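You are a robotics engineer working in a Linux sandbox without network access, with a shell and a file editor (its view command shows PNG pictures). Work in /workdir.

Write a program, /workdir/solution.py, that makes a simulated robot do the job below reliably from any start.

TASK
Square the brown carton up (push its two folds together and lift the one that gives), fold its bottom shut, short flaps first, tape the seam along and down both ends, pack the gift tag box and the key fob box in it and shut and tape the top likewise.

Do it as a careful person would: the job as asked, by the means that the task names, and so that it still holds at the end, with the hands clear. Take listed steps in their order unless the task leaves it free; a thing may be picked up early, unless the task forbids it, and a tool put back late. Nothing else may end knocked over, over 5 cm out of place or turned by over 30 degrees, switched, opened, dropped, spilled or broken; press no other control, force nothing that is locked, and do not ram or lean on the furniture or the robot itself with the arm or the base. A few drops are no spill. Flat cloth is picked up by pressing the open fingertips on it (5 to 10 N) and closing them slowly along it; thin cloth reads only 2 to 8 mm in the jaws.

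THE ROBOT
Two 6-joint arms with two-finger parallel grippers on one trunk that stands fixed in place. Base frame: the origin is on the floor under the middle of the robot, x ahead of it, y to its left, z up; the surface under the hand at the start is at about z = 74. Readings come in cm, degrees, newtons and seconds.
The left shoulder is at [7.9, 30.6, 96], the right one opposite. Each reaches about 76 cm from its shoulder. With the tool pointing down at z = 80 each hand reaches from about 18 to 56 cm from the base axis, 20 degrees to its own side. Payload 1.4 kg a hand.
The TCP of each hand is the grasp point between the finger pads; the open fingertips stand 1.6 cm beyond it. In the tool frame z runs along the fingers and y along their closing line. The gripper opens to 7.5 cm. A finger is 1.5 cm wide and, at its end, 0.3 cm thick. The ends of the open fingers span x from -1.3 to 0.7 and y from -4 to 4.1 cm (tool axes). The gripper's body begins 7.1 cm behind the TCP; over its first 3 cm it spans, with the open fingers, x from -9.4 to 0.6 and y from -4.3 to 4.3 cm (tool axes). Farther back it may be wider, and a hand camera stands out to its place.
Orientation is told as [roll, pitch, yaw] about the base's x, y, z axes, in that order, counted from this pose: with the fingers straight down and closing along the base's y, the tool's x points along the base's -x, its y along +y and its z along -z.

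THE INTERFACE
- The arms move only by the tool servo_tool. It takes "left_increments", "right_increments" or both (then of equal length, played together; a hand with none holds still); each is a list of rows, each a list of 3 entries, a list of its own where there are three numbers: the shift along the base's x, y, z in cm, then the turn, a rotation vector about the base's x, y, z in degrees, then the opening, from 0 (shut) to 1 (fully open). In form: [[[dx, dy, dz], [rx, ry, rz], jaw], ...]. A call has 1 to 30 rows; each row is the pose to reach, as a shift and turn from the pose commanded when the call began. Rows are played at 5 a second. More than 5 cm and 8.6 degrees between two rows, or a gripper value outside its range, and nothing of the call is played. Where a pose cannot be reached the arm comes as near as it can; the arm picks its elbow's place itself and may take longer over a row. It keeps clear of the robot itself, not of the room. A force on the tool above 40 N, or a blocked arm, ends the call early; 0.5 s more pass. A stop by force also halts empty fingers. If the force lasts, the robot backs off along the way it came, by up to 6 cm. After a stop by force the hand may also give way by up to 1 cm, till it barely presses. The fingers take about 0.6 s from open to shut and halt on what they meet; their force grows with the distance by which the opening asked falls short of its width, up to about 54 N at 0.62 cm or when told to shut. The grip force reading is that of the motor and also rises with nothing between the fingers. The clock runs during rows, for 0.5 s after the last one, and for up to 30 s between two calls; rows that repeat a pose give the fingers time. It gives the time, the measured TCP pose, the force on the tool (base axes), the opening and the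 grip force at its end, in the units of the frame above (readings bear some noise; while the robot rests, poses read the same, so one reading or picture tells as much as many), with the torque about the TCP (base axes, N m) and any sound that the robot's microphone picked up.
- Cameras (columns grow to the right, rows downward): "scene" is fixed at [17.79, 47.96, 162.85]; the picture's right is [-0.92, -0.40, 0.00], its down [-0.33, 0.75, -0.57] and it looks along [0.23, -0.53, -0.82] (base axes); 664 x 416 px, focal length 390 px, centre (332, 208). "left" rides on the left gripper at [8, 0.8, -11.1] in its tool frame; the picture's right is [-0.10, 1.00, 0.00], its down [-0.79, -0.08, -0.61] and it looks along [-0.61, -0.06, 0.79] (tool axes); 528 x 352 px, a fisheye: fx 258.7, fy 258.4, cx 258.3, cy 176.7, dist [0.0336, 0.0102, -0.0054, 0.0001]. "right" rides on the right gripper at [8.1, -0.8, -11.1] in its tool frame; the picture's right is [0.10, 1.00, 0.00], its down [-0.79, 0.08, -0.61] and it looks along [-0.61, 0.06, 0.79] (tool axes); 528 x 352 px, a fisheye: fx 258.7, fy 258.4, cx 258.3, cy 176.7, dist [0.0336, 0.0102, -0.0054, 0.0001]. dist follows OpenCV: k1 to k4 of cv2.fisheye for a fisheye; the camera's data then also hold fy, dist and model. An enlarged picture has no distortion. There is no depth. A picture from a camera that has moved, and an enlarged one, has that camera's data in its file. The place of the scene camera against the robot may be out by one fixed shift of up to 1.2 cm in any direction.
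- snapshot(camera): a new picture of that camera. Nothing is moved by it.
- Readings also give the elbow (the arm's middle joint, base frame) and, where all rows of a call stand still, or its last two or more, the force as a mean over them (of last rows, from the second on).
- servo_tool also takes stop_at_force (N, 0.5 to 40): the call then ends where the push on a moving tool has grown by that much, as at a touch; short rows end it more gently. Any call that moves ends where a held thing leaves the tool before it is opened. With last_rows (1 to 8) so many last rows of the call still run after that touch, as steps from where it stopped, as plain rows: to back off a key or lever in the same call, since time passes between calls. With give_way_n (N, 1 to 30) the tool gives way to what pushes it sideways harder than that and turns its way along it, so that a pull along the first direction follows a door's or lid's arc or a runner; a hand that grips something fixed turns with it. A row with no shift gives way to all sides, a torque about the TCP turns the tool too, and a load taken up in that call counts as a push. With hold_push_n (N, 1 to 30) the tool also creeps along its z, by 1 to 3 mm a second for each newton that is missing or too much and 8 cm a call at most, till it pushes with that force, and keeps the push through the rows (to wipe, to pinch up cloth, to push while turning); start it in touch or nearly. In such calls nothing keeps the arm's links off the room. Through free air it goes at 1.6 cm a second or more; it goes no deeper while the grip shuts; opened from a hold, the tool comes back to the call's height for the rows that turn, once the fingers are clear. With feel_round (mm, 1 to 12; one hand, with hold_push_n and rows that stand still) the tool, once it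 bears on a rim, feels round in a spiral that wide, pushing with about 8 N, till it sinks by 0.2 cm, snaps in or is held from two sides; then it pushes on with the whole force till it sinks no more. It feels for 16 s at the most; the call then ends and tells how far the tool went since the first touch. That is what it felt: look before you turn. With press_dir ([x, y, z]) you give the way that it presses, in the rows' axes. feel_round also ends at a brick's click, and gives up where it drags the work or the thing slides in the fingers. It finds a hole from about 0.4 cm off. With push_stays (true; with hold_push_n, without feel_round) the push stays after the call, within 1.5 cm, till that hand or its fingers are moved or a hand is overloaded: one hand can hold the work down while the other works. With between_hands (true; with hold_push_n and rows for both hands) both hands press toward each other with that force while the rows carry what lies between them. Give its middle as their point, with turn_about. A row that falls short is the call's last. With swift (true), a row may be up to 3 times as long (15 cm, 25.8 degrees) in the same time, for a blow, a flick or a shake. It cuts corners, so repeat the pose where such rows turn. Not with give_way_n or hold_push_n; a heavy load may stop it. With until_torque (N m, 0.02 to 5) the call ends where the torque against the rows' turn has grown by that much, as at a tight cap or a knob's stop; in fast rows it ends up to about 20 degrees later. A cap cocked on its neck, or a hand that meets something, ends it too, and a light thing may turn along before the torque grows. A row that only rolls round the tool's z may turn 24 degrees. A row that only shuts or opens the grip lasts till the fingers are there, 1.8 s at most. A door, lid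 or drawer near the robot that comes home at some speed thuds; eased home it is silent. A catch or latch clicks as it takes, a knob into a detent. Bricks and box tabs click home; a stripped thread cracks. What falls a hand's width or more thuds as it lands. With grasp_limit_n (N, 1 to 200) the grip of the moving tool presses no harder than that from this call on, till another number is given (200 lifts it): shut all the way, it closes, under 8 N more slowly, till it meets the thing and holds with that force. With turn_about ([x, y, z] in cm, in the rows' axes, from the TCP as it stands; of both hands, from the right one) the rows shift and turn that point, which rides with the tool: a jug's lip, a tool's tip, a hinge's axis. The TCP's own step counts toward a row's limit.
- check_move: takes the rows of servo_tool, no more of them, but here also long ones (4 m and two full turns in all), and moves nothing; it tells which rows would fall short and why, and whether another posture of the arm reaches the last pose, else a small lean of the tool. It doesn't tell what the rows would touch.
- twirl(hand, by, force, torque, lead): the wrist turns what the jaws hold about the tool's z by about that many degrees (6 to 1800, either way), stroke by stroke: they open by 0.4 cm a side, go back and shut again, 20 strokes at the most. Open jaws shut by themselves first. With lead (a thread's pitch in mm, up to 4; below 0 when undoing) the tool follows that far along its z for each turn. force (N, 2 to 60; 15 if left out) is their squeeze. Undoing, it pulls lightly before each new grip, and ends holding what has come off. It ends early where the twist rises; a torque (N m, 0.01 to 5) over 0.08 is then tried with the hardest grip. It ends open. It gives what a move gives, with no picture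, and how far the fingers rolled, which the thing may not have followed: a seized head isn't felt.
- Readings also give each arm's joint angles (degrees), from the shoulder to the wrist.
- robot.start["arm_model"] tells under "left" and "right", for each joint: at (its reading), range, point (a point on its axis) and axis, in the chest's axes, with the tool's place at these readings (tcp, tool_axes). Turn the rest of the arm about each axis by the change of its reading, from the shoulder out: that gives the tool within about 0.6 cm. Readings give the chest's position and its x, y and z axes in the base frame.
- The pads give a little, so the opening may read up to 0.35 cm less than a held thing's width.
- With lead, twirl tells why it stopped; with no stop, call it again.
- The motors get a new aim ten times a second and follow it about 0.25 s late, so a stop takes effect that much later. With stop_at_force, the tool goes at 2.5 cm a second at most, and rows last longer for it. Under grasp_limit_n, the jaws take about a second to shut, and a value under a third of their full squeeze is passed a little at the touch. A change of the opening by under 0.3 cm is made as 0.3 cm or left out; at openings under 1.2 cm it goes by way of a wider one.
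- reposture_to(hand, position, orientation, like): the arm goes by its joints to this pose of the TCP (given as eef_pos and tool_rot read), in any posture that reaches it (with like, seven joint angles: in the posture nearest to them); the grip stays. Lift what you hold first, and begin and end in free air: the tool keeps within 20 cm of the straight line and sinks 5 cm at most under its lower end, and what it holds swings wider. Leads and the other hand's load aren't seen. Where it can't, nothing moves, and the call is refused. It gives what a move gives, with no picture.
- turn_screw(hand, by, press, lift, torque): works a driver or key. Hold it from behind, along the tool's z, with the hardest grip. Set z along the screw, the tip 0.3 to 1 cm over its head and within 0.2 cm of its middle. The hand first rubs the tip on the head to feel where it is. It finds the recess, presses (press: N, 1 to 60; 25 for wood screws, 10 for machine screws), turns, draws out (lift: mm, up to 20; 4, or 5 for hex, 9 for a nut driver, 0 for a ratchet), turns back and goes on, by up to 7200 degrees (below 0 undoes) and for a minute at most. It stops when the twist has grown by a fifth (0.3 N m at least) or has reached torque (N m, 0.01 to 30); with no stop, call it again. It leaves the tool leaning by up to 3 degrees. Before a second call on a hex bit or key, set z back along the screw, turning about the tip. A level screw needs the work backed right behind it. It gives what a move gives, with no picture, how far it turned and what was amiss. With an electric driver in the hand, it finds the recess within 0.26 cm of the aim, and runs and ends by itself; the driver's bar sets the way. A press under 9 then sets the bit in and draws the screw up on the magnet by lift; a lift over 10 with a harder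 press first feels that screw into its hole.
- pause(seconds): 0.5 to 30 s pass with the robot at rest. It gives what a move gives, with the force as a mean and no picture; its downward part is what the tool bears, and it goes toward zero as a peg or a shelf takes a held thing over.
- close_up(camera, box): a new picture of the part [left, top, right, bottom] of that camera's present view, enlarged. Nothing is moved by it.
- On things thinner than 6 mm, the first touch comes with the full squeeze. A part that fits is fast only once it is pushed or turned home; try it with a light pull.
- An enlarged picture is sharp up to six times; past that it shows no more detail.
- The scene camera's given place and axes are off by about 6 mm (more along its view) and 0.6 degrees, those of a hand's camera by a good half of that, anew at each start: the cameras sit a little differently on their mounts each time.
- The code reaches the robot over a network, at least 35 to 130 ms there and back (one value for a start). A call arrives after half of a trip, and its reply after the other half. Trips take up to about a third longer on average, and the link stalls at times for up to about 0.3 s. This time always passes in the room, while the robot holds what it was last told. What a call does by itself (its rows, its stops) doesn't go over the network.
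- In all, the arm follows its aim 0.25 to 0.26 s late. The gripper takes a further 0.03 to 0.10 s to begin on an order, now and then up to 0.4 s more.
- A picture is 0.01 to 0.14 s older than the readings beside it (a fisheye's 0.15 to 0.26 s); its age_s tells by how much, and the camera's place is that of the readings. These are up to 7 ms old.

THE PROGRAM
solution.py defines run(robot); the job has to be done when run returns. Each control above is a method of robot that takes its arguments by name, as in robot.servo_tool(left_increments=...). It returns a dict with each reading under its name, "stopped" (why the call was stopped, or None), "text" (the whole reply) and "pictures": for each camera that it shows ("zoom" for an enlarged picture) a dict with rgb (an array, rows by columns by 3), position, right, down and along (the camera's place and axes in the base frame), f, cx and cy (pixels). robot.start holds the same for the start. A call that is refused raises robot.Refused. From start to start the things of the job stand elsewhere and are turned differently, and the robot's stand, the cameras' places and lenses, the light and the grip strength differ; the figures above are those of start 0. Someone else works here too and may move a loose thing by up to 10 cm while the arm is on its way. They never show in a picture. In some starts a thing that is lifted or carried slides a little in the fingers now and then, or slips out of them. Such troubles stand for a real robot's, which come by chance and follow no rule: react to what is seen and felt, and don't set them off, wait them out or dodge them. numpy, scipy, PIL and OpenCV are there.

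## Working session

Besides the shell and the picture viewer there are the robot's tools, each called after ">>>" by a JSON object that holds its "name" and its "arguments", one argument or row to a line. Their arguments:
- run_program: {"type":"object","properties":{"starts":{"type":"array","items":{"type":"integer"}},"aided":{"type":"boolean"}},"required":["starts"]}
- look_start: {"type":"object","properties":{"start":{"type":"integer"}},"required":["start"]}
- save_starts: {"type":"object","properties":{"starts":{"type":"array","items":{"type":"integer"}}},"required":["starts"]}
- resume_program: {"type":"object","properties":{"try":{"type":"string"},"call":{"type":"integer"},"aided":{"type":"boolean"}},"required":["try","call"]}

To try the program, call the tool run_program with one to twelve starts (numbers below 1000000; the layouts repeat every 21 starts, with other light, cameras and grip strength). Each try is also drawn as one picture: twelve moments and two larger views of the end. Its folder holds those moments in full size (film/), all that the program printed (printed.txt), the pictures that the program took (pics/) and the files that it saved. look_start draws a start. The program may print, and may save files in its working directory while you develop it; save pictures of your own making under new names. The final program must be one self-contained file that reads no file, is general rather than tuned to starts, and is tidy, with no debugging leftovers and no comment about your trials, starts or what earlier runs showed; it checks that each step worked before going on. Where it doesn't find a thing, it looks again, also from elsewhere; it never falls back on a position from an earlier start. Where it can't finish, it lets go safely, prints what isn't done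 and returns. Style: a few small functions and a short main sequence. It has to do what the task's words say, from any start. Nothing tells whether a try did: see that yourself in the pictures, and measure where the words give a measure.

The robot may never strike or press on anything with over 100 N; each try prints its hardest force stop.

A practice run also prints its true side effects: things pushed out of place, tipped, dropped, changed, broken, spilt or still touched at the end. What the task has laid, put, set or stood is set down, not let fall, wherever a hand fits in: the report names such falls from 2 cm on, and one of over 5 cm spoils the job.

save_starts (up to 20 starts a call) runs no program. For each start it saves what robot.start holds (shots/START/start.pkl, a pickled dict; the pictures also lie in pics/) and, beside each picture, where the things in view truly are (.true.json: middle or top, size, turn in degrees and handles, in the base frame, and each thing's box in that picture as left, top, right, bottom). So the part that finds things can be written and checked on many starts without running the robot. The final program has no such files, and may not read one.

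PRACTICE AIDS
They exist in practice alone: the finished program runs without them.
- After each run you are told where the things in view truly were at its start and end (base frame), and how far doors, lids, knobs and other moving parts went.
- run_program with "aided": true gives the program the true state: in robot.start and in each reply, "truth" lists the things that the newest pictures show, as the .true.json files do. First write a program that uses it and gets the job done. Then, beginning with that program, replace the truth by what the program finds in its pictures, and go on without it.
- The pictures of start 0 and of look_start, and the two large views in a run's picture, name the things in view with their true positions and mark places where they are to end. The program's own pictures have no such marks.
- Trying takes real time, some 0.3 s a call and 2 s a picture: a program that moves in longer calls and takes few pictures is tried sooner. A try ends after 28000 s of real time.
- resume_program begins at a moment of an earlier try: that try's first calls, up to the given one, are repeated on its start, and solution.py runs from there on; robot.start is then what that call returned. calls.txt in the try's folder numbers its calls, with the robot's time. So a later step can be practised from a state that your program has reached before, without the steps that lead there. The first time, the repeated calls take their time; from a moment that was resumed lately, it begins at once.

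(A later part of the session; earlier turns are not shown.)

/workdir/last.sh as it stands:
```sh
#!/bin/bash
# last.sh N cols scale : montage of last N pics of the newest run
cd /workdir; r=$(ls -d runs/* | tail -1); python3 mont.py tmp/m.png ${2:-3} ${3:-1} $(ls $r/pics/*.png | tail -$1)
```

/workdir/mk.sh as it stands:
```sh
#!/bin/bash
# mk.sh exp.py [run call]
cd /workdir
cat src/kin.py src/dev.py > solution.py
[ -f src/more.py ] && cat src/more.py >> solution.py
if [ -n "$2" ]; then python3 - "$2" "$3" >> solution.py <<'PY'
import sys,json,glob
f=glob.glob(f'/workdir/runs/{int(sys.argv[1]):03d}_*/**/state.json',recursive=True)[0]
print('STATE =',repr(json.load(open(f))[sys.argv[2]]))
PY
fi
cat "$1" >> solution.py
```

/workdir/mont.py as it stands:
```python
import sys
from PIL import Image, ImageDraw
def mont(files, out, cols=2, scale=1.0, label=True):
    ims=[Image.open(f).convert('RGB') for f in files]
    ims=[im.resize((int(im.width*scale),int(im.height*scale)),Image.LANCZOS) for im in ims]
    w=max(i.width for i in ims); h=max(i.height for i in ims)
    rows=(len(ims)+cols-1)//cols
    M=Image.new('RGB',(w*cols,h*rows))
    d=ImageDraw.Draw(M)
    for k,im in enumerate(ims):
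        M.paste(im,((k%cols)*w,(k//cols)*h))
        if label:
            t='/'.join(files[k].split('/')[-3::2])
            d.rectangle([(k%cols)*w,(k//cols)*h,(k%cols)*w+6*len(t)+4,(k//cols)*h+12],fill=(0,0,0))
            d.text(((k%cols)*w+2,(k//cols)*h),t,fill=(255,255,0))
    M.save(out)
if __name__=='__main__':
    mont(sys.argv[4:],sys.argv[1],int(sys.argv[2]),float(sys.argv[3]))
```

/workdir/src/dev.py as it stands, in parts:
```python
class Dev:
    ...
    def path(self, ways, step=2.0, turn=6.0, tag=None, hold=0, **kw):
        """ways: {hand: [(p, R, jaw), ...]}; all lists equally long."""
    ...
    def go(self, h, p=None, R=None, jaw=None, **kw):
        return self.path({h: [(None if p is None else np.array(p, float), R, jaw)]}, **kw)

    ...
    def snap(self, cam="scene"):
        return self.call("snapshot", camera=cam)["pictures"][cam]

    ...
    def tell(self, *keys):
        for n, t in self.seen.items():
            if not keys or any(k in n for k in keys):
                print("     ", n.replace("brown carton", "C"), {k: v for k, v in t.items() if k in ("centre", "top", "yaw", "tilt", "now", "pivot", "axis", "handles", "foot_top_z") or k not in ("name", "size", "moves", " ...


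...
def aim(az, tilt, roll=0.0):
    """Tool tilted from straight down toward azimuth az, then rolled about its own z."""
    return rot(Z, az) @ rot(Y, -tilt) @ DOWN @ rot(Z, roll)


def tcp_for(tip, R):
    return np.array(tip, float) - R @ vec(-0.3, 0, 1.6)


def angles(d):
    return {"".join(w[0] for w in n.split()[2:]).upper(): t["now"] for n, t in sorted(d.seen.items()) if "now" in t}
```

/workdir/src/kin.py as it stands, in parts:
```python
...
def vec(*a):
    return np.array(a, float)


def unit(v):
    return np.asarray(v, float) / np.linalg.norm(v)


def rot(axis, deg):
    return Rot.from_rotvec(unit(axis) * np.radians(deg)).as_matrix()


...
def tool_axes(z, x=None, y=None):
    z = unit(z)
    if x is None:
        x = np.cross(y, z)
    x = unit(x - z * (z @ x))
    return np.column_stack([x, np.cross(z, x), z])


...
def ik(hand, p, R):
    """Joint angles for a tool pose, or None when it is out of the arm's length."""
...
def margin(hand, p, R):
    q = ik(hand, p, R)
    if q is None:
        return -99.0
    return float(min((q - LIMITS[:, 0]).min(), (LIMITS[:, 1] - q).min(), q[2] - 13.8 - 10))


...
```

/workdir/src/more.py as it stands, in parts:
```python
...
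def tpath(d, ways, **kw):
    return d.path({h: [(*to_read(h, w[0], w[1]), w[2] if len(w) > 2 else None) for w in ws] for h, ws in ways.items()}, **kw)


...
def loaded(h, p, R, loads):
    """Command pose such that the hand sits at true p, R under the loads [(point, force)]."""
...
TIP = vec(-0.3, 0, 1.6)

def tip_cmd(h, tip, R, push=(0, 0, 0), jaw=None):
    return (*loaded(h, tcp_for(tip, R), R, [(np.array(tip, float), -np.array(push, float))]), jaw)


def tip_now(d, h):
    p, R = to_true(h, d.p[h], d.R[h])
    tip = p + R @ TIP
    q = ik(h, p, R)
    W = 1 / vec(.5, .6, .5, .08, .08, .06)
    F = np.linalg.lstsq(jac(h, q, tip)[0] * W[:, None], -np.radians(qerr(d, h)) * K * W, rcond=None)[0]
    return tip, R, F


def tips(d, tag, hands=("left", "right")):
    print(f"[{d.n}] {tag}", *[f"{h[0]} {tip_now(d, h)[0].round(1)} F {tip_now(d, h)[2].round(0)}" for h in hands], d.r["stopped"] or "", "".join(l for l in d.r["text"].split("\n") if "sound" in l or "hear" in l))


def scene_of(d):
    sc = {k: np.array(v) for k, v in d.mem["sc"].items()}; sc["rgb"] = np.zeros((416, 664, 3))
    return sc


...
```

View /workdir/tmp/m.png

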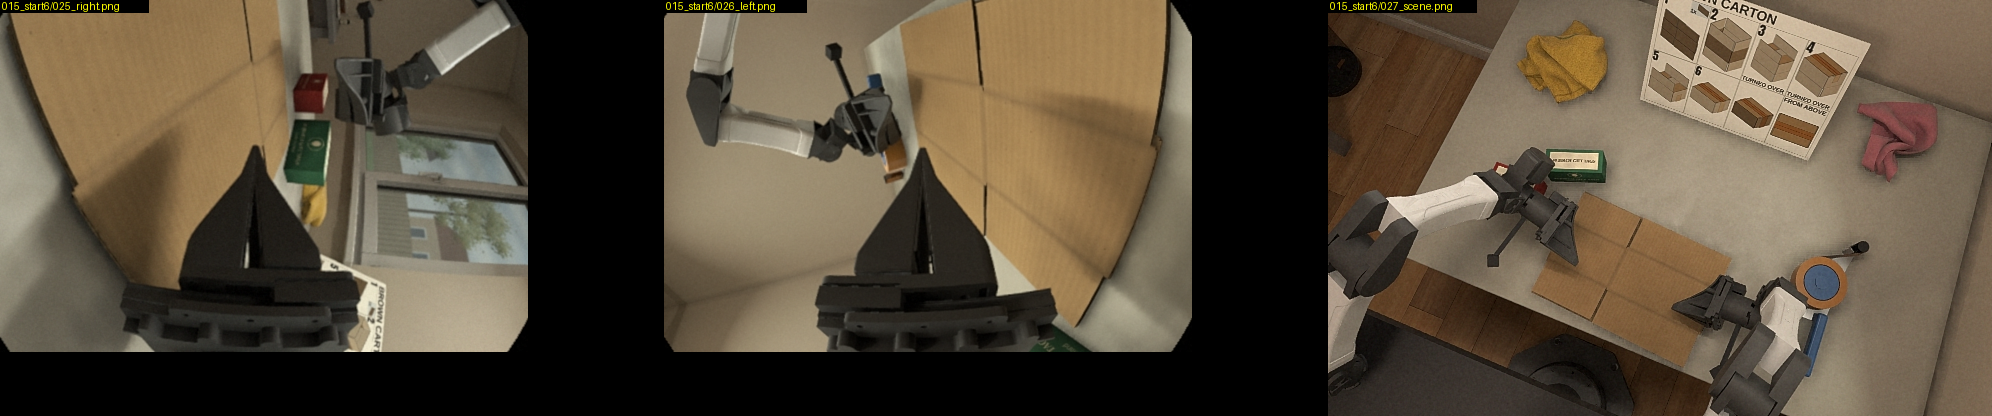

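```bash
cd /workdir && cat > exp/e10.py <<'E'

def run(robot):
    d = Dev(robot)
    B = d.truth["key fob box"]
    b = np.array(B["centre"]) + Z * 1.0
    R = rot(Y, -20) @ aim(-90, 0)
    print(ik("left", b, R), ik("left", b + vec(8, 4, 0), R))
    R = tool_axes(aim(-10, 22)[:, 2], y=X)
    if margin("left", b, R) < 0: R = R @ rot(Z, 180)
    print(ik("left", b, R))
    tpath(d, {"left": [(b + Z * 10, R, 1), (b, R, 1)]})
    d.go("left", jaw=0, hold=4, grasp_limit_n=12)
    tpath(d, {"left": [(b + Z * 2, R), (b + vec(7, 5, 2), R), (b + vec(7, 5, 0.2), R)]})
    d.go("left", jaw=1, hold=4, grasp_limit_n=200)
    tpath(d, {"left": [(b + vec(5, 5, 10), R)]})
    d.snap(); d.tell("fob")
    t = d.truth["brown carton inside"]; u = rot(Z, t["yaw"]) @ X
    c = np.array(t["top"]) + np.cross(Z, u) * 4.45; c[2] = 74.3
    d.mem["c"], d.mem["u"] = c, u
    RL, RR = aim(-90, 52, -90), aim(85, 52, 90)
    d.mem["RL"], d.mem["RR"] = RL, RR
    L = c - u * 11.0; H = c + u * 11.0
    d.path({"left": [tip_cmd("left", L - u * 1.5 + Z * 14, RL, jaw=0), tip_cmd("left", L - u * 1.5 + Z * 1.5, RL)],
            "right": [tip_cmd("right", H + u * 17 + Z * 12, RR, jaw=0), tip_cmd("right", H + u * 17 + Z * 1.5, RR)]})
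    d.path({"left": [tip_cmd("left", L - u * 1.5, RL), tip_cmd("left", L - u * 1.5, RL, [0, 0, -4])],
            "right": [tip_cmd("right", H + u * 17, RR), tip_cmd("right", H + u * 17, RR, [0, 0, -4])]}, step=0.5); tips(d, "table")
    zl, zr = tip_now(d, "left")[0][2], tip_now(d, "right")[0][2]
    L[2], H[2] = zl, zr
    d.mem["L"], d.mem["H"] = L, H
    d.snap("right"); d.snap("left")
    L, H = L + Z * 0.05, H + Z * 0.2
    d.path({"left": [tip_cmd("left", L - u * 1.5 + Z * .3, RL), tip_cmd("left", L - u * 1.5, RL)], "right": [tip_cmd("right", H + u * 17 + Z * .3, RR), tip_cmd("right", H + u * 17, RR)]}, step=0.5); tips(d, "off")
    d.path({"left": [tip_cmd("left", L - u * 0.0, RL)], "right": [tip_cmd("right", H + u * 14.7, RR)]}, step=0.5); tips(d, f"in")
    for F in (2, 4, 8, 12, 16, 20, 25, 30):
        d.path({"left": [tip_cmd("left", L - u * 0.0, RL, u * F - Z)], "right": [tip_cmd("right", H + u * 14.7, RR, -u * F)]}, step=0.5); tips(d, f"push {F}")
        print(angles(d).get("LW"), d.r["left_force"], d.r["right_force"])
        if d.r["stopped"] or np.linalg.norm(tip_now(d, "left")[0] - tip_now(d, "right")[0]) < 35: break
    d.snap("right"); d.snap("left"); d.snap()
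E
./mk.sh exp/e10.py 14 5
```

```text
(no output)
```

>>> {"name": "resume_program", "arguments": {
  "try": "runs/014_start6",
  "call": 5,
  "aided": true
}}

```text
start 6: the program ran to its end; ended at 55 s after 23 calls; force stops 0; side effects: carton is still touched; carton left is still touched; carton right is still touched; picture: runs/016_start6/film.png
truly, at the start (base frame, cm): brown carton middle [51.2, -11.2, 74.2], turned -90.0 degrees; gift tag box middle [60.7, 9.0, 77.7], turned -160.0 degrees; brown carton inside top [46.7, -11.2, 81.8], turned -90.0 degrees; key fob box middle [51.6, 20.3, 77.0], turned -180.0 degrees; brown carton back bottom flap middle [42.3, -26.2, 75.1], turned to 0.0 degrees (shut 90.0, open 0.0); blue tape gun middle [52.2, -50.2, 76.9], turned 0.0 degrees; brown carton back wall middle [51.2, -26.2, 75.1], turned to 178.0 degrees (shut 90.0, open 0.0)
truly, at the end (base frame, cm): brown carton middle [43.3, -4.6, 74.2], turned -94.0 degrees; gift tag box middle [60.7, 9.1, 77.7], turned -160.0 degrees; brown carton inside top [38.8, -4.3, 81.8], turned -94.0 degrees; key fob box middle [61.9, 24.5, 77.0], turned 179.0 degrees; brown carton right wall middle [42.0, -23.1, 74.5], turned to 2.5 degrees (shut 90.0, open 0.0); brown carton left wall middle [43.5, -1.1, 74.9], turned to 2.5 degrees (shut 90.0, open 0.0); brown carton right bottom flap middle [33.6, -22.5, 74.5], turned to -0.0 degrees (shut 90.0, open 0.0); brown carton left top flap middle [52.0, -1.7, 74.9], turned to -0.2 degrees (shut 90.0, open 0.0); brown carton back wall middle [42.3, -19.6, 75.2], turned to 177.5 degrees (shut 90.0, open 0.0); brown carton left bottom flap middle [35.0, -0.5, 74.9], turned to 0.0 degrees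 (shut 90.0, open 0.0); brown carton back bottom flap middle [33.4, -19.0, 75.2], turned to 0.0 degrees (shut 90.0, open 0.0); brown carton front top flap middle [52.1, -5.2, 74.2], turned to 0.1 degrees (shut 90.0, open 0.0); brown carton front bottom flap middle [34.4, -4.0, 74.2], turned to 0.1 degrees (shut 90.0, open 0.0); brown carton back top flap middle [51.1, -20.1, 75.2], turned to 0.0 degrees (shut 90.0, open 0.0); blue tape gun middle [52.2, -50.2, 76.9], turned 0.0 degrees; yellow t-shirt middle [85.4, 22.3, 76.2], its own corners (two of the hem, then the upper outer ends) [[80.3, 20.0, 74.3], [85.8, 22.9, 74.2], [88.6, 16.1, 74.1], [81.0, 33.8, 74.1]], the middle of its top edge [89.9, 25.8, 74.2], 22% lying open
truly, parts that move: brown carton back bottom flap turns from 90 (shut) to 0 (open) degrees: 0 at the start, 0 to 0 on the way, 0 at the end; brown carton back wall turns from 90 (shut) to 0 (open) degrees: 178 at the start, 177.3 to 178 on the way, 177.5 at the end; brown carton front bottom flap turns from 90 (shut) to 0 (open) degrees: 0 at the start, 0 to 0.1 on the way, 0.1 at the end; brown carton left wall turns from 90 (shut) to 0 (open) degrees: 2 at the start, 2 to 2.7 on the way, 2.5 at the end; brown carton back top flap turns from 90 (shut) to 0 (open) degrees: 0 at the start, 0 to 0 on the way, 0 at the end; brown carton front top flap turns from 90 (shut) to 0 (open) degrees: 0 at the start, 0 to 0.1 on the way, 0.1 at the end; brown carton left bottom flap turns from 90 (shut) to 0 (open) degrees: 0 at the start, 0 to 0 on the way, 0 at the end; brown carton left top flap turns from 90 (shut) to 0 (open) degrees: 0 at the start, -0.2 to 0 on the way, -0.2 at the end
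[-19.46  41.96  98.3   20.8   -6.54  71.64] [-11.9   54.87  73.73  31.8   -4.05  78.8 ]
[-18.24  40.06 101.93  16.22  -3.08  71.58]
      key fob box {'centre': [61.9, 24.5, 77.0], 'yaw': 179.0, 'tilt': 0, 'foot_top_z': [74.0, 80.0]}
[13] table l [43.9  8.4 73.7] F [-0.  1.  3.] r [ 41.9 -32.7  74.4] F [-1. -1.  5.]  
[16] off l [44.1  8.1 73.8] F [0. 1. 0.] r [ 41.8 -32.5  74.6] F [-0. -0.  0.]  
[17] in l [44.1  6.6 73.9] F [0. 1. 1.] r [ 41.9 -30.4  74.5] F [-0. -1.  1.]  
[18] push 2 l [44.1  6.5 73.9] F [0. 2. 1.] r [ 41.9 -30.3  74.4] F [-0. -2.  0.]  
2.0 [5.4, 2.8, -1.0] [-0.9, -3.5, -0.3]
[19] push 4 l [44.   6.4 73.9] F [0. 4. 1.] r [ 42.  -30.3  74.4] F [-0. -4. -0.]  
2.0 [-1.2, 3.4, 1.6] [0.6, -5.7, -0.8]
[20] push 8 l [44.   6.3 73.9] F [1. 7. 1.] r [ 42.  -30.2  74.5] F [-0. -8. -0.]  
2.0 [1.0, 6.5, 2.0] [-0.1, -7.6, -0.7]
[21] push 12 l [43.9  6.2 74. ] F [ 0. 12.  1.] r [ 42.  -30.   74.6] F [ -1. -11.  -0.]  
2.0 [-0.7, 9.7, 2.1] [1.2, -12.4, -1.3]
[22] push 16 l [43.9  6.1 74.1] F [ 1. 15.  1.] r [ 41.9 -29.9  74.8] F [ -1. -16.   0.]  
2.0 [-0.2, 14.7, 0.5] [-1.2, -15.1, 0.3]
[23] push 20 l [43.9  6.  74.1] F [ 2. 18.  1.] r [ 41.9 -29.9  74.9] F [ -2. -20.   1.]  
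2.0 [0.7, 18.3, 1.1] [-3.6, -17.7, 0.7]
[24] push 25 l [43.9  5.9 74.1] F [ 2. 23.  0.] r [ 41.8 -29.7  74.8] F [ -1. -24.  -0.]  
2.7 [0.2, 21.8, 0.6] [-0.8, -22.9, -1.9]
[25] push 30 l [43.9  5.8 74.2] F [ 2. 28.  0.] r [ 41.7 -29.5  74.7] F [ -1. -28.  -1.]  
2.5 [-0.7, 28.0, 2.3] [-0.3, -30.8, -1.0]
```

```bash
cd /workdir && cat > exp/e11.py <<'E'

def run(robot):
    d = Dev(robot)
    m = {k: np.array(v) for k, v in d.mem.items() if k != "sc"}
    L, H, u, RL, RR = m["L"] + Z * .05, m["H"] + Z * .2, m["u"], m["RL"], m["RR"]
    sc = scene_of(d)
    d.snap()
    F = 28
    for t in (1, 2, 3, 4, 6, 8, 12, 16, 22):
        a = np.radians(t)
        p = H + u * (14.7 * np.cos(a)) + Z * 15 * np.sin(a)
        n = unit(p - L)
        d.path({"left": [tip_cmd("left", L, RL, n * F - Z * 3)], "right": [tip_cmd("right", p, RR, -n * F)]}, step=0.5); tips(d, f"arc {t}")
        print(angles(d).get("LW"), d.seen.get("brown carton inside"))
        if d.r["stopped"] or np.linalg.norm(tip_now(d, "left")[0] - tip_now(d, "right")[0]) < 34: break
    d.snap("right"); d.snap("left"); d.snap()
E
./mk.sh exp/e11.py 16 25
```

```text
(no output)
```

>>> {"name": "resume_program", "arguments": {
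  "try": "runs/016_start6",
  "call": 25,
  "aided": true
}}

```text
start 6: the program ran to its end; ended at 60 s after 10 calls; force stops 0; side effects: carton is still touched; carton left is still touched; carton right is still touched; picture: runs/017_start6/film.png
truly, at the start (base frame, cm): brown carton middle [51.2, -11.2, 74.2], turned -90.0 degrees; gift tag box middle [60.7, 9.0, 77.7], turned -160.0 degrees; brown carton inside top [46.7, -11.2, 81.8], turned -90.0 degrees; key fob box middle [51.6, 20.3, 77.0], turned -180.0 degrees; brown carton back bottom flap middle [42.3, -26.2, 75.1], turned to 0.0 degrees (shut 90.0, open 0.0); blue tape gun middle [52.2, -50.2, 76.9], turned 0.0 degrees; brown carton back wall middle [51.2, -26.2, 75.1], turned to 178.0 degrees (shut 90.0, open 0.0)
truly, at the end (base frame, cm): brown carton middle [38.0, -12.0, 79.3], turned -86.0 degrees; gift tag box middle [60.7, 9.1, 77.7], turned -160.0 degrees; brown carton inside top [31.4, -11.1, 85.1], turned -86.0 degrees; key fob box middle [61.9, 24.5, 77.0], turned 179.0 degrees; brown carton right wall middle [38.0, -28.6, 86.4], turned to 27.6 degrees (shut 90.0, open 0.0); brown carton back wall middle [36.6, -23.6, 89.0], turned to 152.4 degrees (shut 90.0, open 0.0); brown carton left wall middle [36.6, -6.9, 81.9], turned to 27.6 degrees (shut 90.0, open 0.0); brown carton left top flap middle [44.6, -5.9, 84.3], turned to -0.1 degrees (shut 90.0, open 0.0); brown carton right top flap middle [46.1, -27.6, 88.9], turned to 0.1 degrees (shut 90.0, open 0.0); brown carton right bottom flap middle [30.0, -29.7, 83.9], turned to 0.1 degrees (shut 90.0, open 0.0); brown carton back top flap middle [45.0, -22.5, 91.6], turned to 0.2 degrees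 (shut 90.0, open 0.0); brown carton back bottom flap middle [28.1, -24.7, 86.4], turned to 0.2 degrees (shut 90.0, open 0.0); brown carton front top flap middle [46.4, -10.9, 81.9], turned to 1.1 degrees (shut 90.0, open 0.0); brown carton left bottom flap middle [28.5, -8.0, 79.4], turned to 0.1 degrees (shut 90.0, open 0.0); brown carton front bottom flap middle [29.6, -13.1, 76.7], turned to 0.8 degrees (shut 90.0, open 0.0); blue tape gun middle [52.2, -50.2, 76.9], turned 0.0 degrees
truly, parts that move: brown carton back bottom flap turns from 90 (shut) to 0 (open) degrees: 0 at the start, 0 to 0.2 on the way, 0.2 at the end; brown carton back wall turns from 90 (shut) to 0 (open) degrees: 178 at the start, 151.5 to 178 on the way, 152.4 at the end; brown carton front bottom flap turns from 90 (shut) to 0 (open) degrees: 0 at the start, 0 to 0.8 on the way, 0.8 at the end; brown carton left wall turns from 90 (shut) to 0 (open) degrees: 2 at the start, 2 to 28.5 on the way, 27.6 at the end; brown carton back top flap turns from 90 (shut) to 0 (open) degrees: 0 at the start, 0 to 0.2 on the way, 0.2 at the end; brown carton front top flap turns from 90 (shut) to 0 (open) degrees: 0 at the start, 0 to 1.1 on the way, 1.1 at the end; brown carton left bottom flap turns from 90 (shut) to 0 (open) degrees: 0 at the start, 0 to 0.1 on the way, 0.1 at the end; brown carton left top flap turns from 90 (shut) to 0 (open) degrees: 0 at the start, -0.2 to 0 on the way, -0.1 at the end
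[27] arc 1 l [43.9  5.9 74.1] F [ 2. 26.  1.] r [ 41.5 -29.5  74.8] F [ -2. -26.  -0.]  
3.0 {'name': 'brown carton inside', 'top': [38.8, -4.3, 81.8], 'size': [20.8, 13.8], 'yaw': -94.0}
[28] arc 2 l [44.   5.9 74.1] F [ 2. 26.  1.] r [ 41.5 -29.5  74.9] F [ -2. -26.  -0.]  
3.4 {'name': 'brown carton inside', 'top': [38.8, -4.3, 81.8], 'size': [20.8, 13.8], 'yaw': -94.0}
[29] arc 3 l [44.   5.9 74.1] F [ 2. 26.  1.] r [ 41.5 -29.5  75.1] F [ -2. -26.  -0.]  
4.1 {'name': 'brown carton inside', 'top': [38.8, -4.3, 81.8], 'size': [20.8, 13.8], 'yaw': -94.0}
[30] arc 4 l [44.1  5.9 74.2] F [ 2. 26.  1.] r [ 41.4 -29.5  75.4] F [ -2. -26.   0.]  
5.4 {'name': 'brown carton inside', 'top': [38.9, -4.2, 81.8], 'size': [20.8, 13.8], 'yaw': -95.0}
[31] arc 6 l [44.1  5.8 74.2] F [ 2. 26.  0.] r [ 41.3 -29.4  75.9] F [ -2. -26.   0.]  
7.7 {'name': 'brown carton inside', 'top': [38.9, -4.2, 81.8], 'size': [20.8, 13.8], 'yaw': -95.0}
[32] arc 8 l [39.9 -0.2 77.4] F [-1.  2. -2.] r [ 40.6 -22.4  80.5] F [-1. -3. -1.]  
28.5 {'name': 'brown carton inside', 'top': [33.0, -10.3, 85.3], 'size': [20.8, 13.8], 'yaw': -89.0}
```

```bash
cd /workdir && ./last.sh 3 3 1
```

```text
(no output)
```

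View /workdir/tmp/m.png

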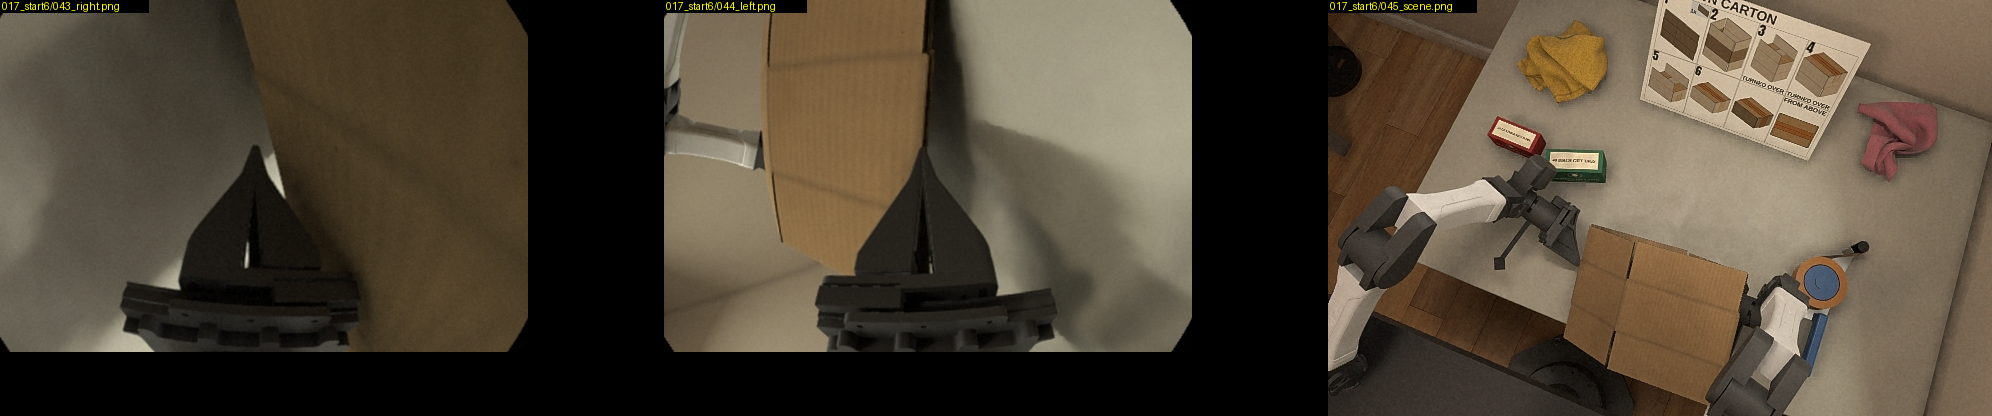

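```bash
cd /workdir && cat > exp/e11.py <<'E'

def run(robot):
    d = Dev(robot)
    m = {k: np.array(v) for k, v in d.mem.items() if k != "sc"}
    L, H, u, RL, RR = m["L"] + Z * .05, m["H"] + Z * .2, m["u"], m["RL"], m["RR"]
    sc = scene_of(d)
    d.snap()
    def at(t, F):
        a = np.radians(t)
        p = H + u * (14.7 * np.cos(a)) + Z * 15 * np.sin(a)
        n = unit(p - L)
        d.path({"left": [tip_cmd("left", L, RL, n * F - Z * 3)], "right": [tip_cmd("right", p, RR, -n * F)]}, step=0.5); tips(d, f"arc {t} F {F}")
        print(angles(d).get("LW"), d.seen.get("brown carton right wall", {}).get("centre"))
        return angles(d).get("LW")
    for F in (8, 11, 14, 17, 20, 23):
        at(0, F)
        at(4, F)
        a = at(8, F)
        if a > 4: break
    for t, F in ((12, F * .8), (16, F * .6), (22, F * .5), (30, 6), (45, 5), (60, 4), (75, 4), (90, 4)):
        at(t, F)
        if d.r["stopped"] or np.linalg.norm(tip_now(d, "left")[0] - tip_now(d, "right")[0]) < np.hypot(22 + 15 * np.cos(np.radians(t)), 15 * np.sin(np.radians(t))) - 3: break
    d.snap("right"); d.snap("left"); d.snap()
E
./mk.sh exp/e11.py 16 20
```

```text
(no output)
```

>>> {"name": "resume_program", "arguments": {
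  "try": "runs/016_start6",
  "call": 20,
  "aided": true
}}

```text
start 6: the program ran to its end; ended at 70 s after 23 calls; force stops 0; side effects: carton is still touched; carton back is still touched; carton left is still touched; picture: runs/018_start6/film.png
truly, at the start (base frame, cm): brown carton middle [51.2, -11.2, 74.2], turned -90.0 degrees; gift tag box middle [60.7, 9.0, 77.7], turned -160.0 degrees; brown carton inside top [46.7, -11.2, 81.8], turned -90.0 degrees; key fob box middle [51.6, 20.3, 77.0], turned -180.0 degrees; brown carton back bottom flap middle [42.3, -26.2, 75.1], turned to 0.0 degrees (shut 90.0, open 0.0); blue tape gun middle [52.2, -50.2, 76.9], turned 0.0 degrees; brown carton back wall middle [51.2, -26.2, 75.1], turned to 178.0 degrees (shut 90.0, open 0.0)
truly, at the end (base frame, cm): brown carton middle [41.1, -8.4, 75.8], turned -93.0 degrees; gift tag box middle [60.7, 9.1, 77.7], turned -160.0 degrees; brown carton inside top [37.0, -8.0, 83.7], turned -93.0 degrees; key fob box middle [61.9, 24.5, 77.0], turned 179.0 degrees; brown carton right wall middle [40.4, -25.1, 81.1], turned to 39.9 degrees (shut 90.0, open 0.0); brown carton left wall middle [41.7, -2.9, 80.8], turned to 39.9 degrees (shut 90.0, open 0.0); brown carton right bottom flap middle [31.9, -24.6, 81.5], turned to 0.0 degrees (shut 90.0, open 0.0); brown carton right top flap middle [48.9, -25.6, 80.7], turned to 0.0 degrees (shut 90.0, open 0.0); brown carton back wall middle [40.9, -19.7, 86.1], turned to 140.1 degrees (shut 90.0, open 0.0); brown carton left top flap middle [50.1, -3.4, 80.4], turned to -0.1 degrees (shut 90.0, open 0.0); brown carton left bottom flap middle [33.2, -2.4, 81.2], turned to 0.1 degrees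 (shut 90.0, open 0.0); brown carton back bottom flap middle [32.1, -19.1, 86.5], turned to 0.1 degrees (shut 90.0, open 0.0); brown carton back top flap middle [49.8, -20.2, 85.7], turned to 0.1 degrees (shut 90.0, open 0.0); brown carton front top flap middle [50.0, -8.9, 75.4], turned to 0.6 degrees (shut 90.0, open 0.0); brown carton front bottom flap middle [32.3, -7.9, 76.2], turned to 0.2 degrees (shut 90.0, open 0.0); blue tape gun middle [52.2, -50.2, 76.9], turned 0.0 degrees
truly, parts that move: brown carton back bottom flap turns from 90 (shut) to 0 (open) degrees: 0 at the start, 0 to 0.1 on the way, 0.1 at the end; brown carton back wall turns from 90 (shut) to 0 (open) degrees: 178 at the start, 140.1 to 178 on the way, 140.1 at the end; brown carton front bottom flap turns from 90 (shut) to 0 (open) degrees: 0 at the start, 0 to 0.2 on the way, 0.2 at the end; brown carton left wall turns from 90 (shut) to 0 (open) degrees: 2 at the start, 2 to 39.9 on the way, 39.9 at the end; brown carton back top flap turns from 90 (shut) to 0 (open) degrees: 0 at the start, 0 to 0.1 on the way, 0.1 at the end; brown carton front top flap turns from 90 (shut) to 0 (open) degrees: 0 at the start, 0 to 0.6 on the way, 0.6 at the end; brown carton left bottom flap turns from 90 (shut) to 0 (open) degrees: 0 at the start, 0 to 0.1 on the way, 0.1 at the end; brown carton left top flap turns from 90 (shut) to 0 (open) degrees: 0 at the start, -0.2 to 0 on the way, -0.1 at the end
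[22] arc 0 F 8 l [44.   6.4 73.9] F [0. 8. 3.] r [ 42.  -30.1  74.5] F [-0. -8. -0.]  
2.0 None
[23] arc 4 F 8 l [44.   6.3 73.9] F [0. 8. 3.] r [ 41.9 -30.1  75.2] F [-0. -7. -1.]  
2.0 None
[24] arc 8 F 8 l [44.   6.3 73.9] F [0. 8. 3.] r [ 41.9 -30.   76.4] F [-1. -8.  0.]  
2.0 None
[25] arc 0 F 11 l [43.9  6.3 74. ] F [ 1. 11.  3.] r [ 42.  -30.   74.6] F [ -1. -11.  -0.]  
2.0 None
[26] arc 4 F 11 l [43.9  6.3 73.9] F [ 1. 11.  3.] r [ 42.  -30.   74.9] F [ -0. -10.  -1.]  
2.0 None
[27] arc 8 F 11 l [43.9  6.3 74. ] F [ 1. 11.  2.] r [ 41.9 -30.   76.2] F [ -0. -10.  -0.]  
2.0 None
[28] arc 0 F 14 l [43.9  6.2 73.9] F [ 1. 14.  3.] r [ 41.9 -29.9  74.5] F [ -1. -13.  -1.]  
2.0 None
[29] arc 4 F 14 l [43.9  6.2 74. ] F [ 1. 14.  3.] r [ 41.8 -30.   75.1] F [ -1. -13.  -1.]  
2.0 None
[30] arc 8 F 14 l [43.9  6.2 74. ] F [ 1. 14.  2.] r [ 41.8 -29.9  76.2] F [ -1. -13.  -0.]  
2.0 None
[31] arc 0 F 17 l [43.9  6.1 74. ] F [ 1. 16.  2.] r [ 41.8 -29.9  74.6] F [ -1. -16.  -0.]  
2.0 None
[32] arc 4 F 17 l [43.9  6.1 74. ] F [ 1. 16.  2.] r [ 41.8 -29.8  75. ] F [ -1. -15.  -1.]  
2.0 None
[33] arc 8 F 17 l [43.9  6.1 74. ] F [ 1. 16.  2.] r [ 41.8 -29.8  76.1] F [ -1. -15.  -0.]  
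2.0 None
[34] arc 0 F 20 l [43.9  6.  74. ] F [ 1. 19.  2.] r [ 41.7 -29.7  74.6] F [ -1. -19.  -0.]  
2.0 None
[35] arc 4 F 20 l [43.9  6.  74. ] F [ 1. 19.  2.] r [ 41.6 -29.8  75.1] F [ -1. -18.  -1.]  
2.0 None
[36] arc 8 F 20 l [43.9  6.  74.1] F [ 1. 18.  1.] r [ 41.4 -29.7  76.2] F [ -2. -18.  -0.]  
2.0 None
[37] arc 0 F 23 l [43.9  5.9 74.1] F [ 2. 21.  2.] r [ 41.5 -29.6  75. ] F [ -2. -22.   0.]  
4.1 None
[38] arc 4 F 23 l [43.9  5.9 74.1] F [ 2. 21.  2.] r [ 41.5 -29.6  75.1] F [ -1. -20.  -1.]  
4.4 None
[39] arc 8 F 23 l [43.9  5.9 74.1] F [ 2. 21.  1.] r [ 41.4 -29.3  76.3] F [ -2. -20.  -0.]  
10.8 None
[40] arc 12 F 18.400000000000002 l [42.1  2.7 75.3] F [ 0.  4. -2.] r [ 41.2 -24.9  80. ] F [ 0. -2.  1.]  
39.9 None
```

```bash
cd /workdir && python3 - <<'E'
s=open('/workdir/src/more.py').read()
s=s.replace('''def tip_cmd(h, tip, R, push=(0, 0, 0), jaw=None):
    return (*loaded(h, tcp_for(tip, R), R, [(np.array(tip, float), -np.array(push, float))]), jaw)''','''OFF = {"left": TIP, "right": TIP}


def tip_cmd(h, tip, R, push=(0, 0, 0), jaw=None):
    return (*loaded(h, np.array(tip, float) - R @ OFF[h], R, [(np.array(tip, float), -np.array(push, float))]), jaw)''')
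s=s.replace("tip = p + R @ TIP\n","tip = p + R @ OFF[h]\n")
open('/workdir/src/more.py','w').write(s)
E
cat runs/016_start6/calls.txt | head -14
cat > exp/e12.py <<'E'

def run(robot):
    d = Dev(robot)
    sc = scene_of(d)
    d.snap()
    t = d.truth["brown carton inside"]; u = rot(Z, t["yaw"]) @ X; v = np.cross(Z, u)
    c = np.array(t["top"]) + v * 4.45; c[2] = 74.3
    OFF["right"] = vec(-0.3, -3.75, 1.6)
    base = rot(Z, t["yaw"] + 90) @ aim(0, 8)
    RL, RR = rot(v, -20) @ base, rot(v, 12) @ base
    L = c - u * 11.0; H = c + u * 11.0
    d.path({"left": [tip_cmd("left", L - u * 1.5 + Z * 14, RL, jaw=0), tip_cmd("left", L - u * 1.5 + Z * 1.5, RL)],
            "right": [tip_cmd("right", H + u * 16.5 + Z * 12, RR, jaw=1), tip_cmd("right", H + u * 16.5 + Z * 1.5, RR)]})
    d.path({"left": [tip_cmd("left", L - u * 1.5, RL), tip_cmd("left", L - u * 1.5, RL, [0, 0, -5])],
            "right": [tip_cmd("right", H + u * 16.5, RR), tip_cmd("right", H + u * 16.5, RR, [0, 0, -5])]}, step=0.5); tips(d, "table")
    L[2], H[2] = tip_now(d, "left")[0][2] + 0.1, tip_now(d, "right")[0][2] + 0.2
    d.path({"left": [tip_cmd("left", L - u * 1.5 + Z * .3, RL), tip_cmd("left", L - u * 1.5, RL)], "right": [tip_cmd("right", H + u * 16.5 + Z * .3, RR), tip_cmd("right", H + u * 16.5, RR)]}, step=0.5); tips(d, "off")
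    d.path({"left": [tip_cmd("left", L, RL), tip_cmd("left", L, RL, u * 5 - Z)], "right": [tip_cmd("right", H + u * 15, RR), tip_cmd("right", H + u * 15, RR, -u * 5)]}, step=0.5); tips(d, f"in")
    L, H = tip_now(d, "left")[0], tip_now(d, "right")[0] - u * 15
    d.mem.update(L=L, H=H, u=u, base=base)
    def at(t, F, tl=20, tr=12):
        a = np.radians(t)
        p = H + u * (15 * np.cos(a)) + Z * 15 * np.sin(a)
        n = unit(p - L)
        d.path({"left": [tip_cmd("left", L, rot(v, -tl) @ base, n * F - Z * 3)], "right": [tip_cmd("right", p, rot(v, tr) @ base, -n * F)]}, step=0.7, turn=4); tips(d, f"arc {t} F {F}")
        print(angles(d).get("LW"), d.seen.get("brown carton back wall", {}).get("centre"))
        return angles(d).get("LW")
    at(8, 8)
    for F in (14, 18, 20, 22, 24, 27):
        if at(8, F) > 4: break
    for t, F, tl in ((10, 10, 20), (16, 7, 20), (30, 5, 20), (45, 4, 25), (60, 3, 30), (75, 3, 40), (90, 3, 45)):
        at(t, F, tl)
        if d.r["stopped"] or np.linalg.norm(tip_now(d, "left")[0] - tip_now(d, "right")[0]) < np.hypot(22 + 15 * np.cos(np.radians(t)), 15 * np.sin(np.radians(t))) - 4: break
    d.snap("right"); d.snap("left"); d.snap()
E
./mk.sh exp/e12.py 16 9
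```

```text
1 5.8 s servo_tool
2 8.8 s servo_tool
3 12.2 s servo_tool
4 14.8 s servo_tool
5 14.9 s snapshot
6 20.5 s servo_tool
7 26.3 s servo_tool
8 28.6 s servo_tool
9 30.6 s servo_tool
10 32.5 s servo_tool
11 32.6 s snapshot
12 38.5 s servo_tool
13 40.7 s servo_tool
14 40.8 s snapshot
```

>>> {"name": "resume_program", "arguments": {
  "try": "runs/016_start6",
  "call": 10,
  "aided": true
}}

```text
start 6: the program ran to its end; ended at 66 s after 19 calls; force stops 0; side effects: none; picture: runs/019_start6/film.png
truly, at the start (base frame, cm): brown carton middle [51.2, -11.2, 74.2], turned -90.0 degrees; gift tag box middle [60.7, 9.0, 77.7], turned -160.0 degrees; brown carton inside top [46.7, -11.2, 81.8], turned -90.0 degrees; key fob box middle [51.6, 20.3, 77.0], turned -180.0 degrees; brown carton back bottom flap middle [42.3, -26.2, 75.1], turned to 0.0 degrees (shut 90.0, open 0.0); blue tape gun middle [52.2, -50.2, 76.9], turned 0.0 degrees; brown carton back wall middle [51.2, -26.2, 75.1], turned to 178.0 degrees (shut 90.0, open 0.0)
truly, at the end (base frame, cm): gift tag box middle [60.7, 9.1, 77.7], turned -160.0 degrees; brown carton inside top [39.2, -0.9, 81.8], turned -93.0 degrees; key fob box middle [61.9, 24.5, 77.0], turned 179.0 degrees; brown carton back wall middle [42.7, -16.1, 75.1], turned to 178.0 degrees (shut 90.0, open 0.0); brown carton back bottom flap middle [33.9, -15.6, 75.1], turned to 0.0 degrees (shut 90.0, open 0.0); brown carton back top flap middle [51.6, -16.7, 75.1], turned to 0.0 degrees (shut 90.0, open 0.0); brown carton front bottom flap middle [34.7, -0.6, 74.2], turned to 0.1 degrees (shut 90.0, open 0.0); brown carton front top flap middle [52.5, -1.7, 74.2], turned to 0.1 degrees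 (shut 90.0, open 0.0); brown carton left wall middle [43.8, 2.3, 74.8], turned to 2.0 degrees (shut 90.0, open 0.0); brown carton left bottom flap middle [35.3, 2.8, 74.8], turned to 0.0 degrees (shut 90.0, open 0.0); brown carton left top flap middle [52.3, 1.8, 74.8], turned to -0.2 degrees (shut 90.0, open 0.0); blue tape gun middle [52.2, -50.2, 76.9], turned 0.0 degrees
truly, parts that move: brown carton back bottom flap turns from 90 (shut) to 0 (open) degrees: 0 at the start, 0 to 0 on the way, 0 at the end; brown carton back wall turns from 90 (shut) to 0 (open) degrees: 178 at the start, 178 to 178 on the way, 178 at the end; brown carton front bottom flap turns from 90 (shut) to 0 (open) degrees: 0 at the start, 0 to 0.1 on the way, 0.1 at the end; brown carton left wall turns from 90 (shut) to 0 (open) degrees: 2 at the start, 2 to 2 on the way, 2 at the end; brown carton back top flap turns from 90 (shut) to 0 (open) degrees: 0 at the start, 0 to 0 on the way, 0 at the end; brown carton front top flap turns from 90 (shut) to 0 (open) degrees: 0 at the start, 0 to 0.1 on the way, 0.1 at the end; brown carton left bottom flap turns from 90 (shut) to 0 (open) degrees: 0 at the start, 0 to 0 on the way, 0 at the end; brown carton left top flap turns from 90 (shut) to 0 (open) degrees: 0 at the start, -0.2 to 0 on the way, -0.2 at the end
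[12] table l [41.1  9.  82.7] F [-7. 16. 39.] r [ 41.6 -32.1  74.1] F [-0. -0.  4.]  
[13] off l [42.1  8.  92.5] F [-9. 18. 38.] r [ 41.9 -32.1  74.3] F [-0. -0.  0.]  
[14] in l [41.8  4.1 93.2] F [-9. 21. 34.] r [ 42.  -28.2  74.3] F [ 0. -0. -1.]  
[15] arc 8 F 8 l [ 39.1   1.6 102. ] F [-9. 22. 36.] r [ 42.3 -24.3  77.1] F [ 0.  0. -2.]  
2.0 [42.7, -16.1, 75.1]
[16] arc 8 F 14 l [ 38.9  -0.5 101.8] F [-8. 24. 33.] r [ 42.6 -21.5  78.2] F [ 0.  0. -1.]  
2.0 [42.7, -16.1, 75.1]
[17] arc 8 F 18 l [ 38.6  -1.9 102.1] F [-8. 25. 31.] r [ 42.6 -19.7  79.1] F [-0. -0. -0.]  
2.0 [42.7, -16.1, 75.1]
[18] arc 8 F 20 l [ 38.4  -2.6 102. ] F [-7. 25. 29.] r [ 42.6 -18.7  79.5] F [ 0. -0. -1.]  
2.0 [42.7, -16.1, 75.1]
[19] arc 8 F 22 l [ 38.2  -3.3 102.2] F [-7. 26. 29.] r [ 42.5 -18.   79.8] F [-0. -0. -0.]  
2.0 [42.7, -16.1, 75.1]
[20] arc 8 F 24 l [ 38.   -4.  102.2] F [-7. 26. 28.] r [ 42.4 -17.1  80.4] F [-0. -0.  0.]  
2.0 [42.7, -16.1, 75.1]
[21] arc 8 F 27 l [ 37.8  -5.1 102.1] F [-6. 26. 25.] r [ 42.2 -15.7  81. ] F [-0.  0. -1.]  
2.0 [42.7, -16.1, 75.1]
[22] arc 10 F 10 l [ 39.1   0.8 101.8] F [-8. 22. 34.] r [ 42.6 -22.9  78.5] F [-0.  0.  1.]  
2.0 [42.7, -16.1, 75.1]
[23] arc 16 F 7 l [ 39.2   1.7 101.7] F [-9. 21. 35.] r [ 42.2 -24.1  79.1] F [ 0.  0. -1.]  
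2.0 [42.7, -16.1, 75.1]
[24] arc 30 F 5 l [ 39.5   2.3 101.9] F [-9. 21. 37.] r [ 42.2 -23.7  82.2] F [ 0.  0. -1.]  
2.0 [42.7, -16.1, 75.1]
[25] arc 45 F 4 l [ 39.3   3.  102. ] F [-9. 23. 35.] r [ 42.4 -21.9  85.2] F [-0.  0. -1.]  
2.0 [42.7, -16.1, 75.1]
```

```bash
cd /workdir && ./mk.sh exp/e12.py 16 10
```

```text
(no output)
```

>>> {"name": "resume_program", "arguments": {
  "try": "runs/016_start6",
  "call": 10,
  "aided": true
}}

```text
start 6: the program ran to its end; ended at 67 s after 22 calls; force stops 0; side effects: carton is still touched; carton right is still touched; carton left is still touched; picture: runs/020_start6/film.png
truly, at the start (base frame, cm): brown carton middle [51.2, -11.2, 74.2], turned -90.0 degrees; gift tag box middle [60.7, 9.0, 77.7], turned -160.0 degrees; brown carton inside top [46.7, -11.2, 81.8], turned -90.0 degrees; key fob box middle [51.6, 20.3, 77.0], turned -180.0 degrees; brown carton back bottom flap middle [42.3, -26.2, 75.1], turned to 0.0 degrees (shut 90.0, open 0.0); blue tape gun middle [52.2, -50.2, 76.9], turned 0.0 degrees; brown carton back wall middle [51.2, -26.2, 75.1], turned to 178.0 degrees (shut 90.0, open 0.0)
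truly, at the end (base frame, cm): brown carton middle [43.4, -2.2, 79.3], turned -95.0 degrees; gift tag box middle [60.7, 9.1, 77.7], turned -160.0 degrees; brown carton inside top [39.2, 1.7, 86.0], turned -95.0 degrees; key fob box middle [61.9, 24.5, 77.0], turned 179.0 degrees; brown carton left wall middle [43.7, 1.2, 78.3], turned to 2.1 degrees (shut 90.0, open 0.0); brown carton back wall middle [42.2, -15.0, 87.0], turned to 177.9 degrees (shut 90.0, open 0.0); brown carton right bottom flap middle [33.4, -17.7, 87.9], turned to -0.0 degrees (shut 90.0, open 0.0); brown carton back bottom flap middle [33.4, -14.3, 86.8], turned to 0.0 degrees (shut 90.0, open 0.0); brown carton left bottom flap middle [35.3, 2.0, 78.1], turned to 0.0 degrees (shut 90.0, open 0.0); brown carton left top flap middle [52.2, 0.5, 78.4], turned to -0.2 degrees (shut 90.0, open 0.0); brown carton back top flap middle [51.1, -15.8, 87.1], turned to 0.0 degrees (shut 90.0, open 0.0); brown carton front bottom flap middle [34.6, -1.4, 79.2], turned to 0.1 degrees (shut 90.0, open 0.0); brown carton front top flap middle [52.3, -2.9, 79.4], turned to 0.1 degrees (shut 90.0, open 0.0); blue tape gun middle [52.2, -50.2, 76.9], turned 0.0 degrees; yellow t-shirt middle [85.4, 22.3, 76.2], its own corners (two of the hem, then the upper outer ends) [[80.3, 20.0, 74.3], [85.8, 22.9, 74.2], [88.6, 16.1, 74.1], [81.0, 33.8, 74.1]], the middle of its top edge [89.9, 25.8, 74.2], 22% lying open
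truly, parts that move: brown carton back bottom flap turns from 90 (shut) to 0 (open) degrees: 0 at the start, 0 to 0 on the way, 0 at the end; brown carton back wall turns from 90 (shut) to 0 (open) degrees: 178 at the start, 177.9 to 178 on the way, 177.9 at the end; brown carton front bottom flap turns from 90 (shut) to 0 (open) degrees: 0.1 at the start, 0.1 to 0.1 on the way, 0.1 at the end; brown carton left wall turns from 90 (shut) to 0 (open) degrees: 2 at the start, 2 to 2.1 on the way, 2.1 at the end; brown carton left bottom flap turns from 90 (shut) to 0 (open) degrees: 0 at the start, 0 to 0 on the way, 0 at the end; brown carton front top flap turns from 90 (shut) to 0 (open) degrees: 0.1 at the start, 0.1 to 0.1 on the way, 0.1 at the end; brown carton left top flap turns from 90 (shut) to 0 (open) degrees: -0.2 at the start, -0.2 to -0.2 on the way, -0.2 at the end; brown carton back top flap turns from 90 (shut) to 0 (open) degrees: 0 at the start, 0 to 0 on the way, 0 at the end
[13] table l [43.5  8.4 73.7] F [-0.  0.  4.] r [ 41.6 -32.1  74.1] F [-0. -0.  4.]  
[14] off l [44.  8. 74.] F [-0.  1.  1.] r [ 41.8 -32.   74.3] F [-0. -0. -0.]  
[15] in l [44.   6.3 74.1] F [0. 5. 2.] r [ 41.9 -30.3  74.3] F [-0. -5. -0.]  
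[16] arc 8 F 8 l [44.   6.2 74.1] F [0. 8. 3.] r [ 41.9 -30.1  76. ] F [-0. -8. -2.]  
2.0 [42.5, -19.7, 76.3]
[17] arc 8 F 14 l [44.   6.  74.2] F [ 1. 13.  2.] r [ 41.9 -29.9  76.2] F [ -1. -13.   0.]  
2.0 [42.4, -19.7, 76.4]
[18] arc 8 F 18 l [44.   5.8 74.3] F [ 1. 17.  2.] r [ 41.7 -29.8  76.2] F [ -1. -17.   0.]  
2.0 [42.3, -19.7, 76.5]
[19] arc 8 F 20 l [44.   5.8 74.2] F [ 1. 19.  1.] r [ 41.8 -29.7  76.3] F [ -1. -19.   1.]  
2.0 [42.4, -19.6, 76.5]
[20] arc 8 F 22 l [44.   5.7 74.3] F [ 1. 21.  1.] r [ 41.7 -29.6  76.3] F [ -1. -21.   1.]  
2.0 [42.4, -19.6, 76.5]
[21] arc 8 F 24 l [44.   5.6 74.3] F [ 2. 23.  1.] r [ 41.8 -29.6  76.3] F [ -1. -23.   1.]  
2.1 [42.4, -19.6, 76.5]
[22] arc 8 F 27 l [44.   5.5 74.4] F [ 2. 26.  1.] r [ 41.7 -29.4  76.2] F [ -1. -26.   1.]  
2.1 [42.3, -19.6, 76.5]
[23] arc 10 F 10 l [44.   6.2 74.1] F [ 0. 10.  2.] r [ 41.6 -29.9  76.7] F [ -1. -10.  -0.]  
2.1 [42.2, -19.5, 76.8]
[24] arc 16 F 7 l [44.   6.4 74. ] F [0. 7. 2.] r [ 41.7 -29.8  78.1] F [-0. -7. -1.]  
2.1 [42.3, -19.4, 77.8]
[25] arc 30 F 5 l [43.9  6.5 73.9] F [0. 5. 2.] r [ 41.8 -29.3  81.4] F [-0. -7. -1.]  
2.1 [42.4, -18.9, 80.1]
[26] arc 45 F 4 l [44.   6.8 73.9] F [0. 5. 2.] r [ 41.9 -28.1  84.6] F [-0. -8.  0.]  
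2.1 [42.5, -18.0, 82.4]
[27] arc 60 F 3 l [44.1  7.2 73.8] F [0. 5. 3.] r [ 41.8 -26.8  87.4] F [ -1. -10.   2.]  
2.1 [42.5, -16.9, 84.4]
[28] arc 75 F 3 l [44.1  7.6 73.9] F [-0.  7.  4.] r [ 41.6 -25.3  89.6] F [ -1. -13.   5.]  
2.1 [42.4, -15.8, 86.0]
[29] arc 90 F 3 l [44.1  7.8 73.8] F [-1.  8.  4.] r [ 41.3 -24.3  91. ] F [ -1. -17.   8.]  
2.1 [42.2, -15.0, 87.0]
```

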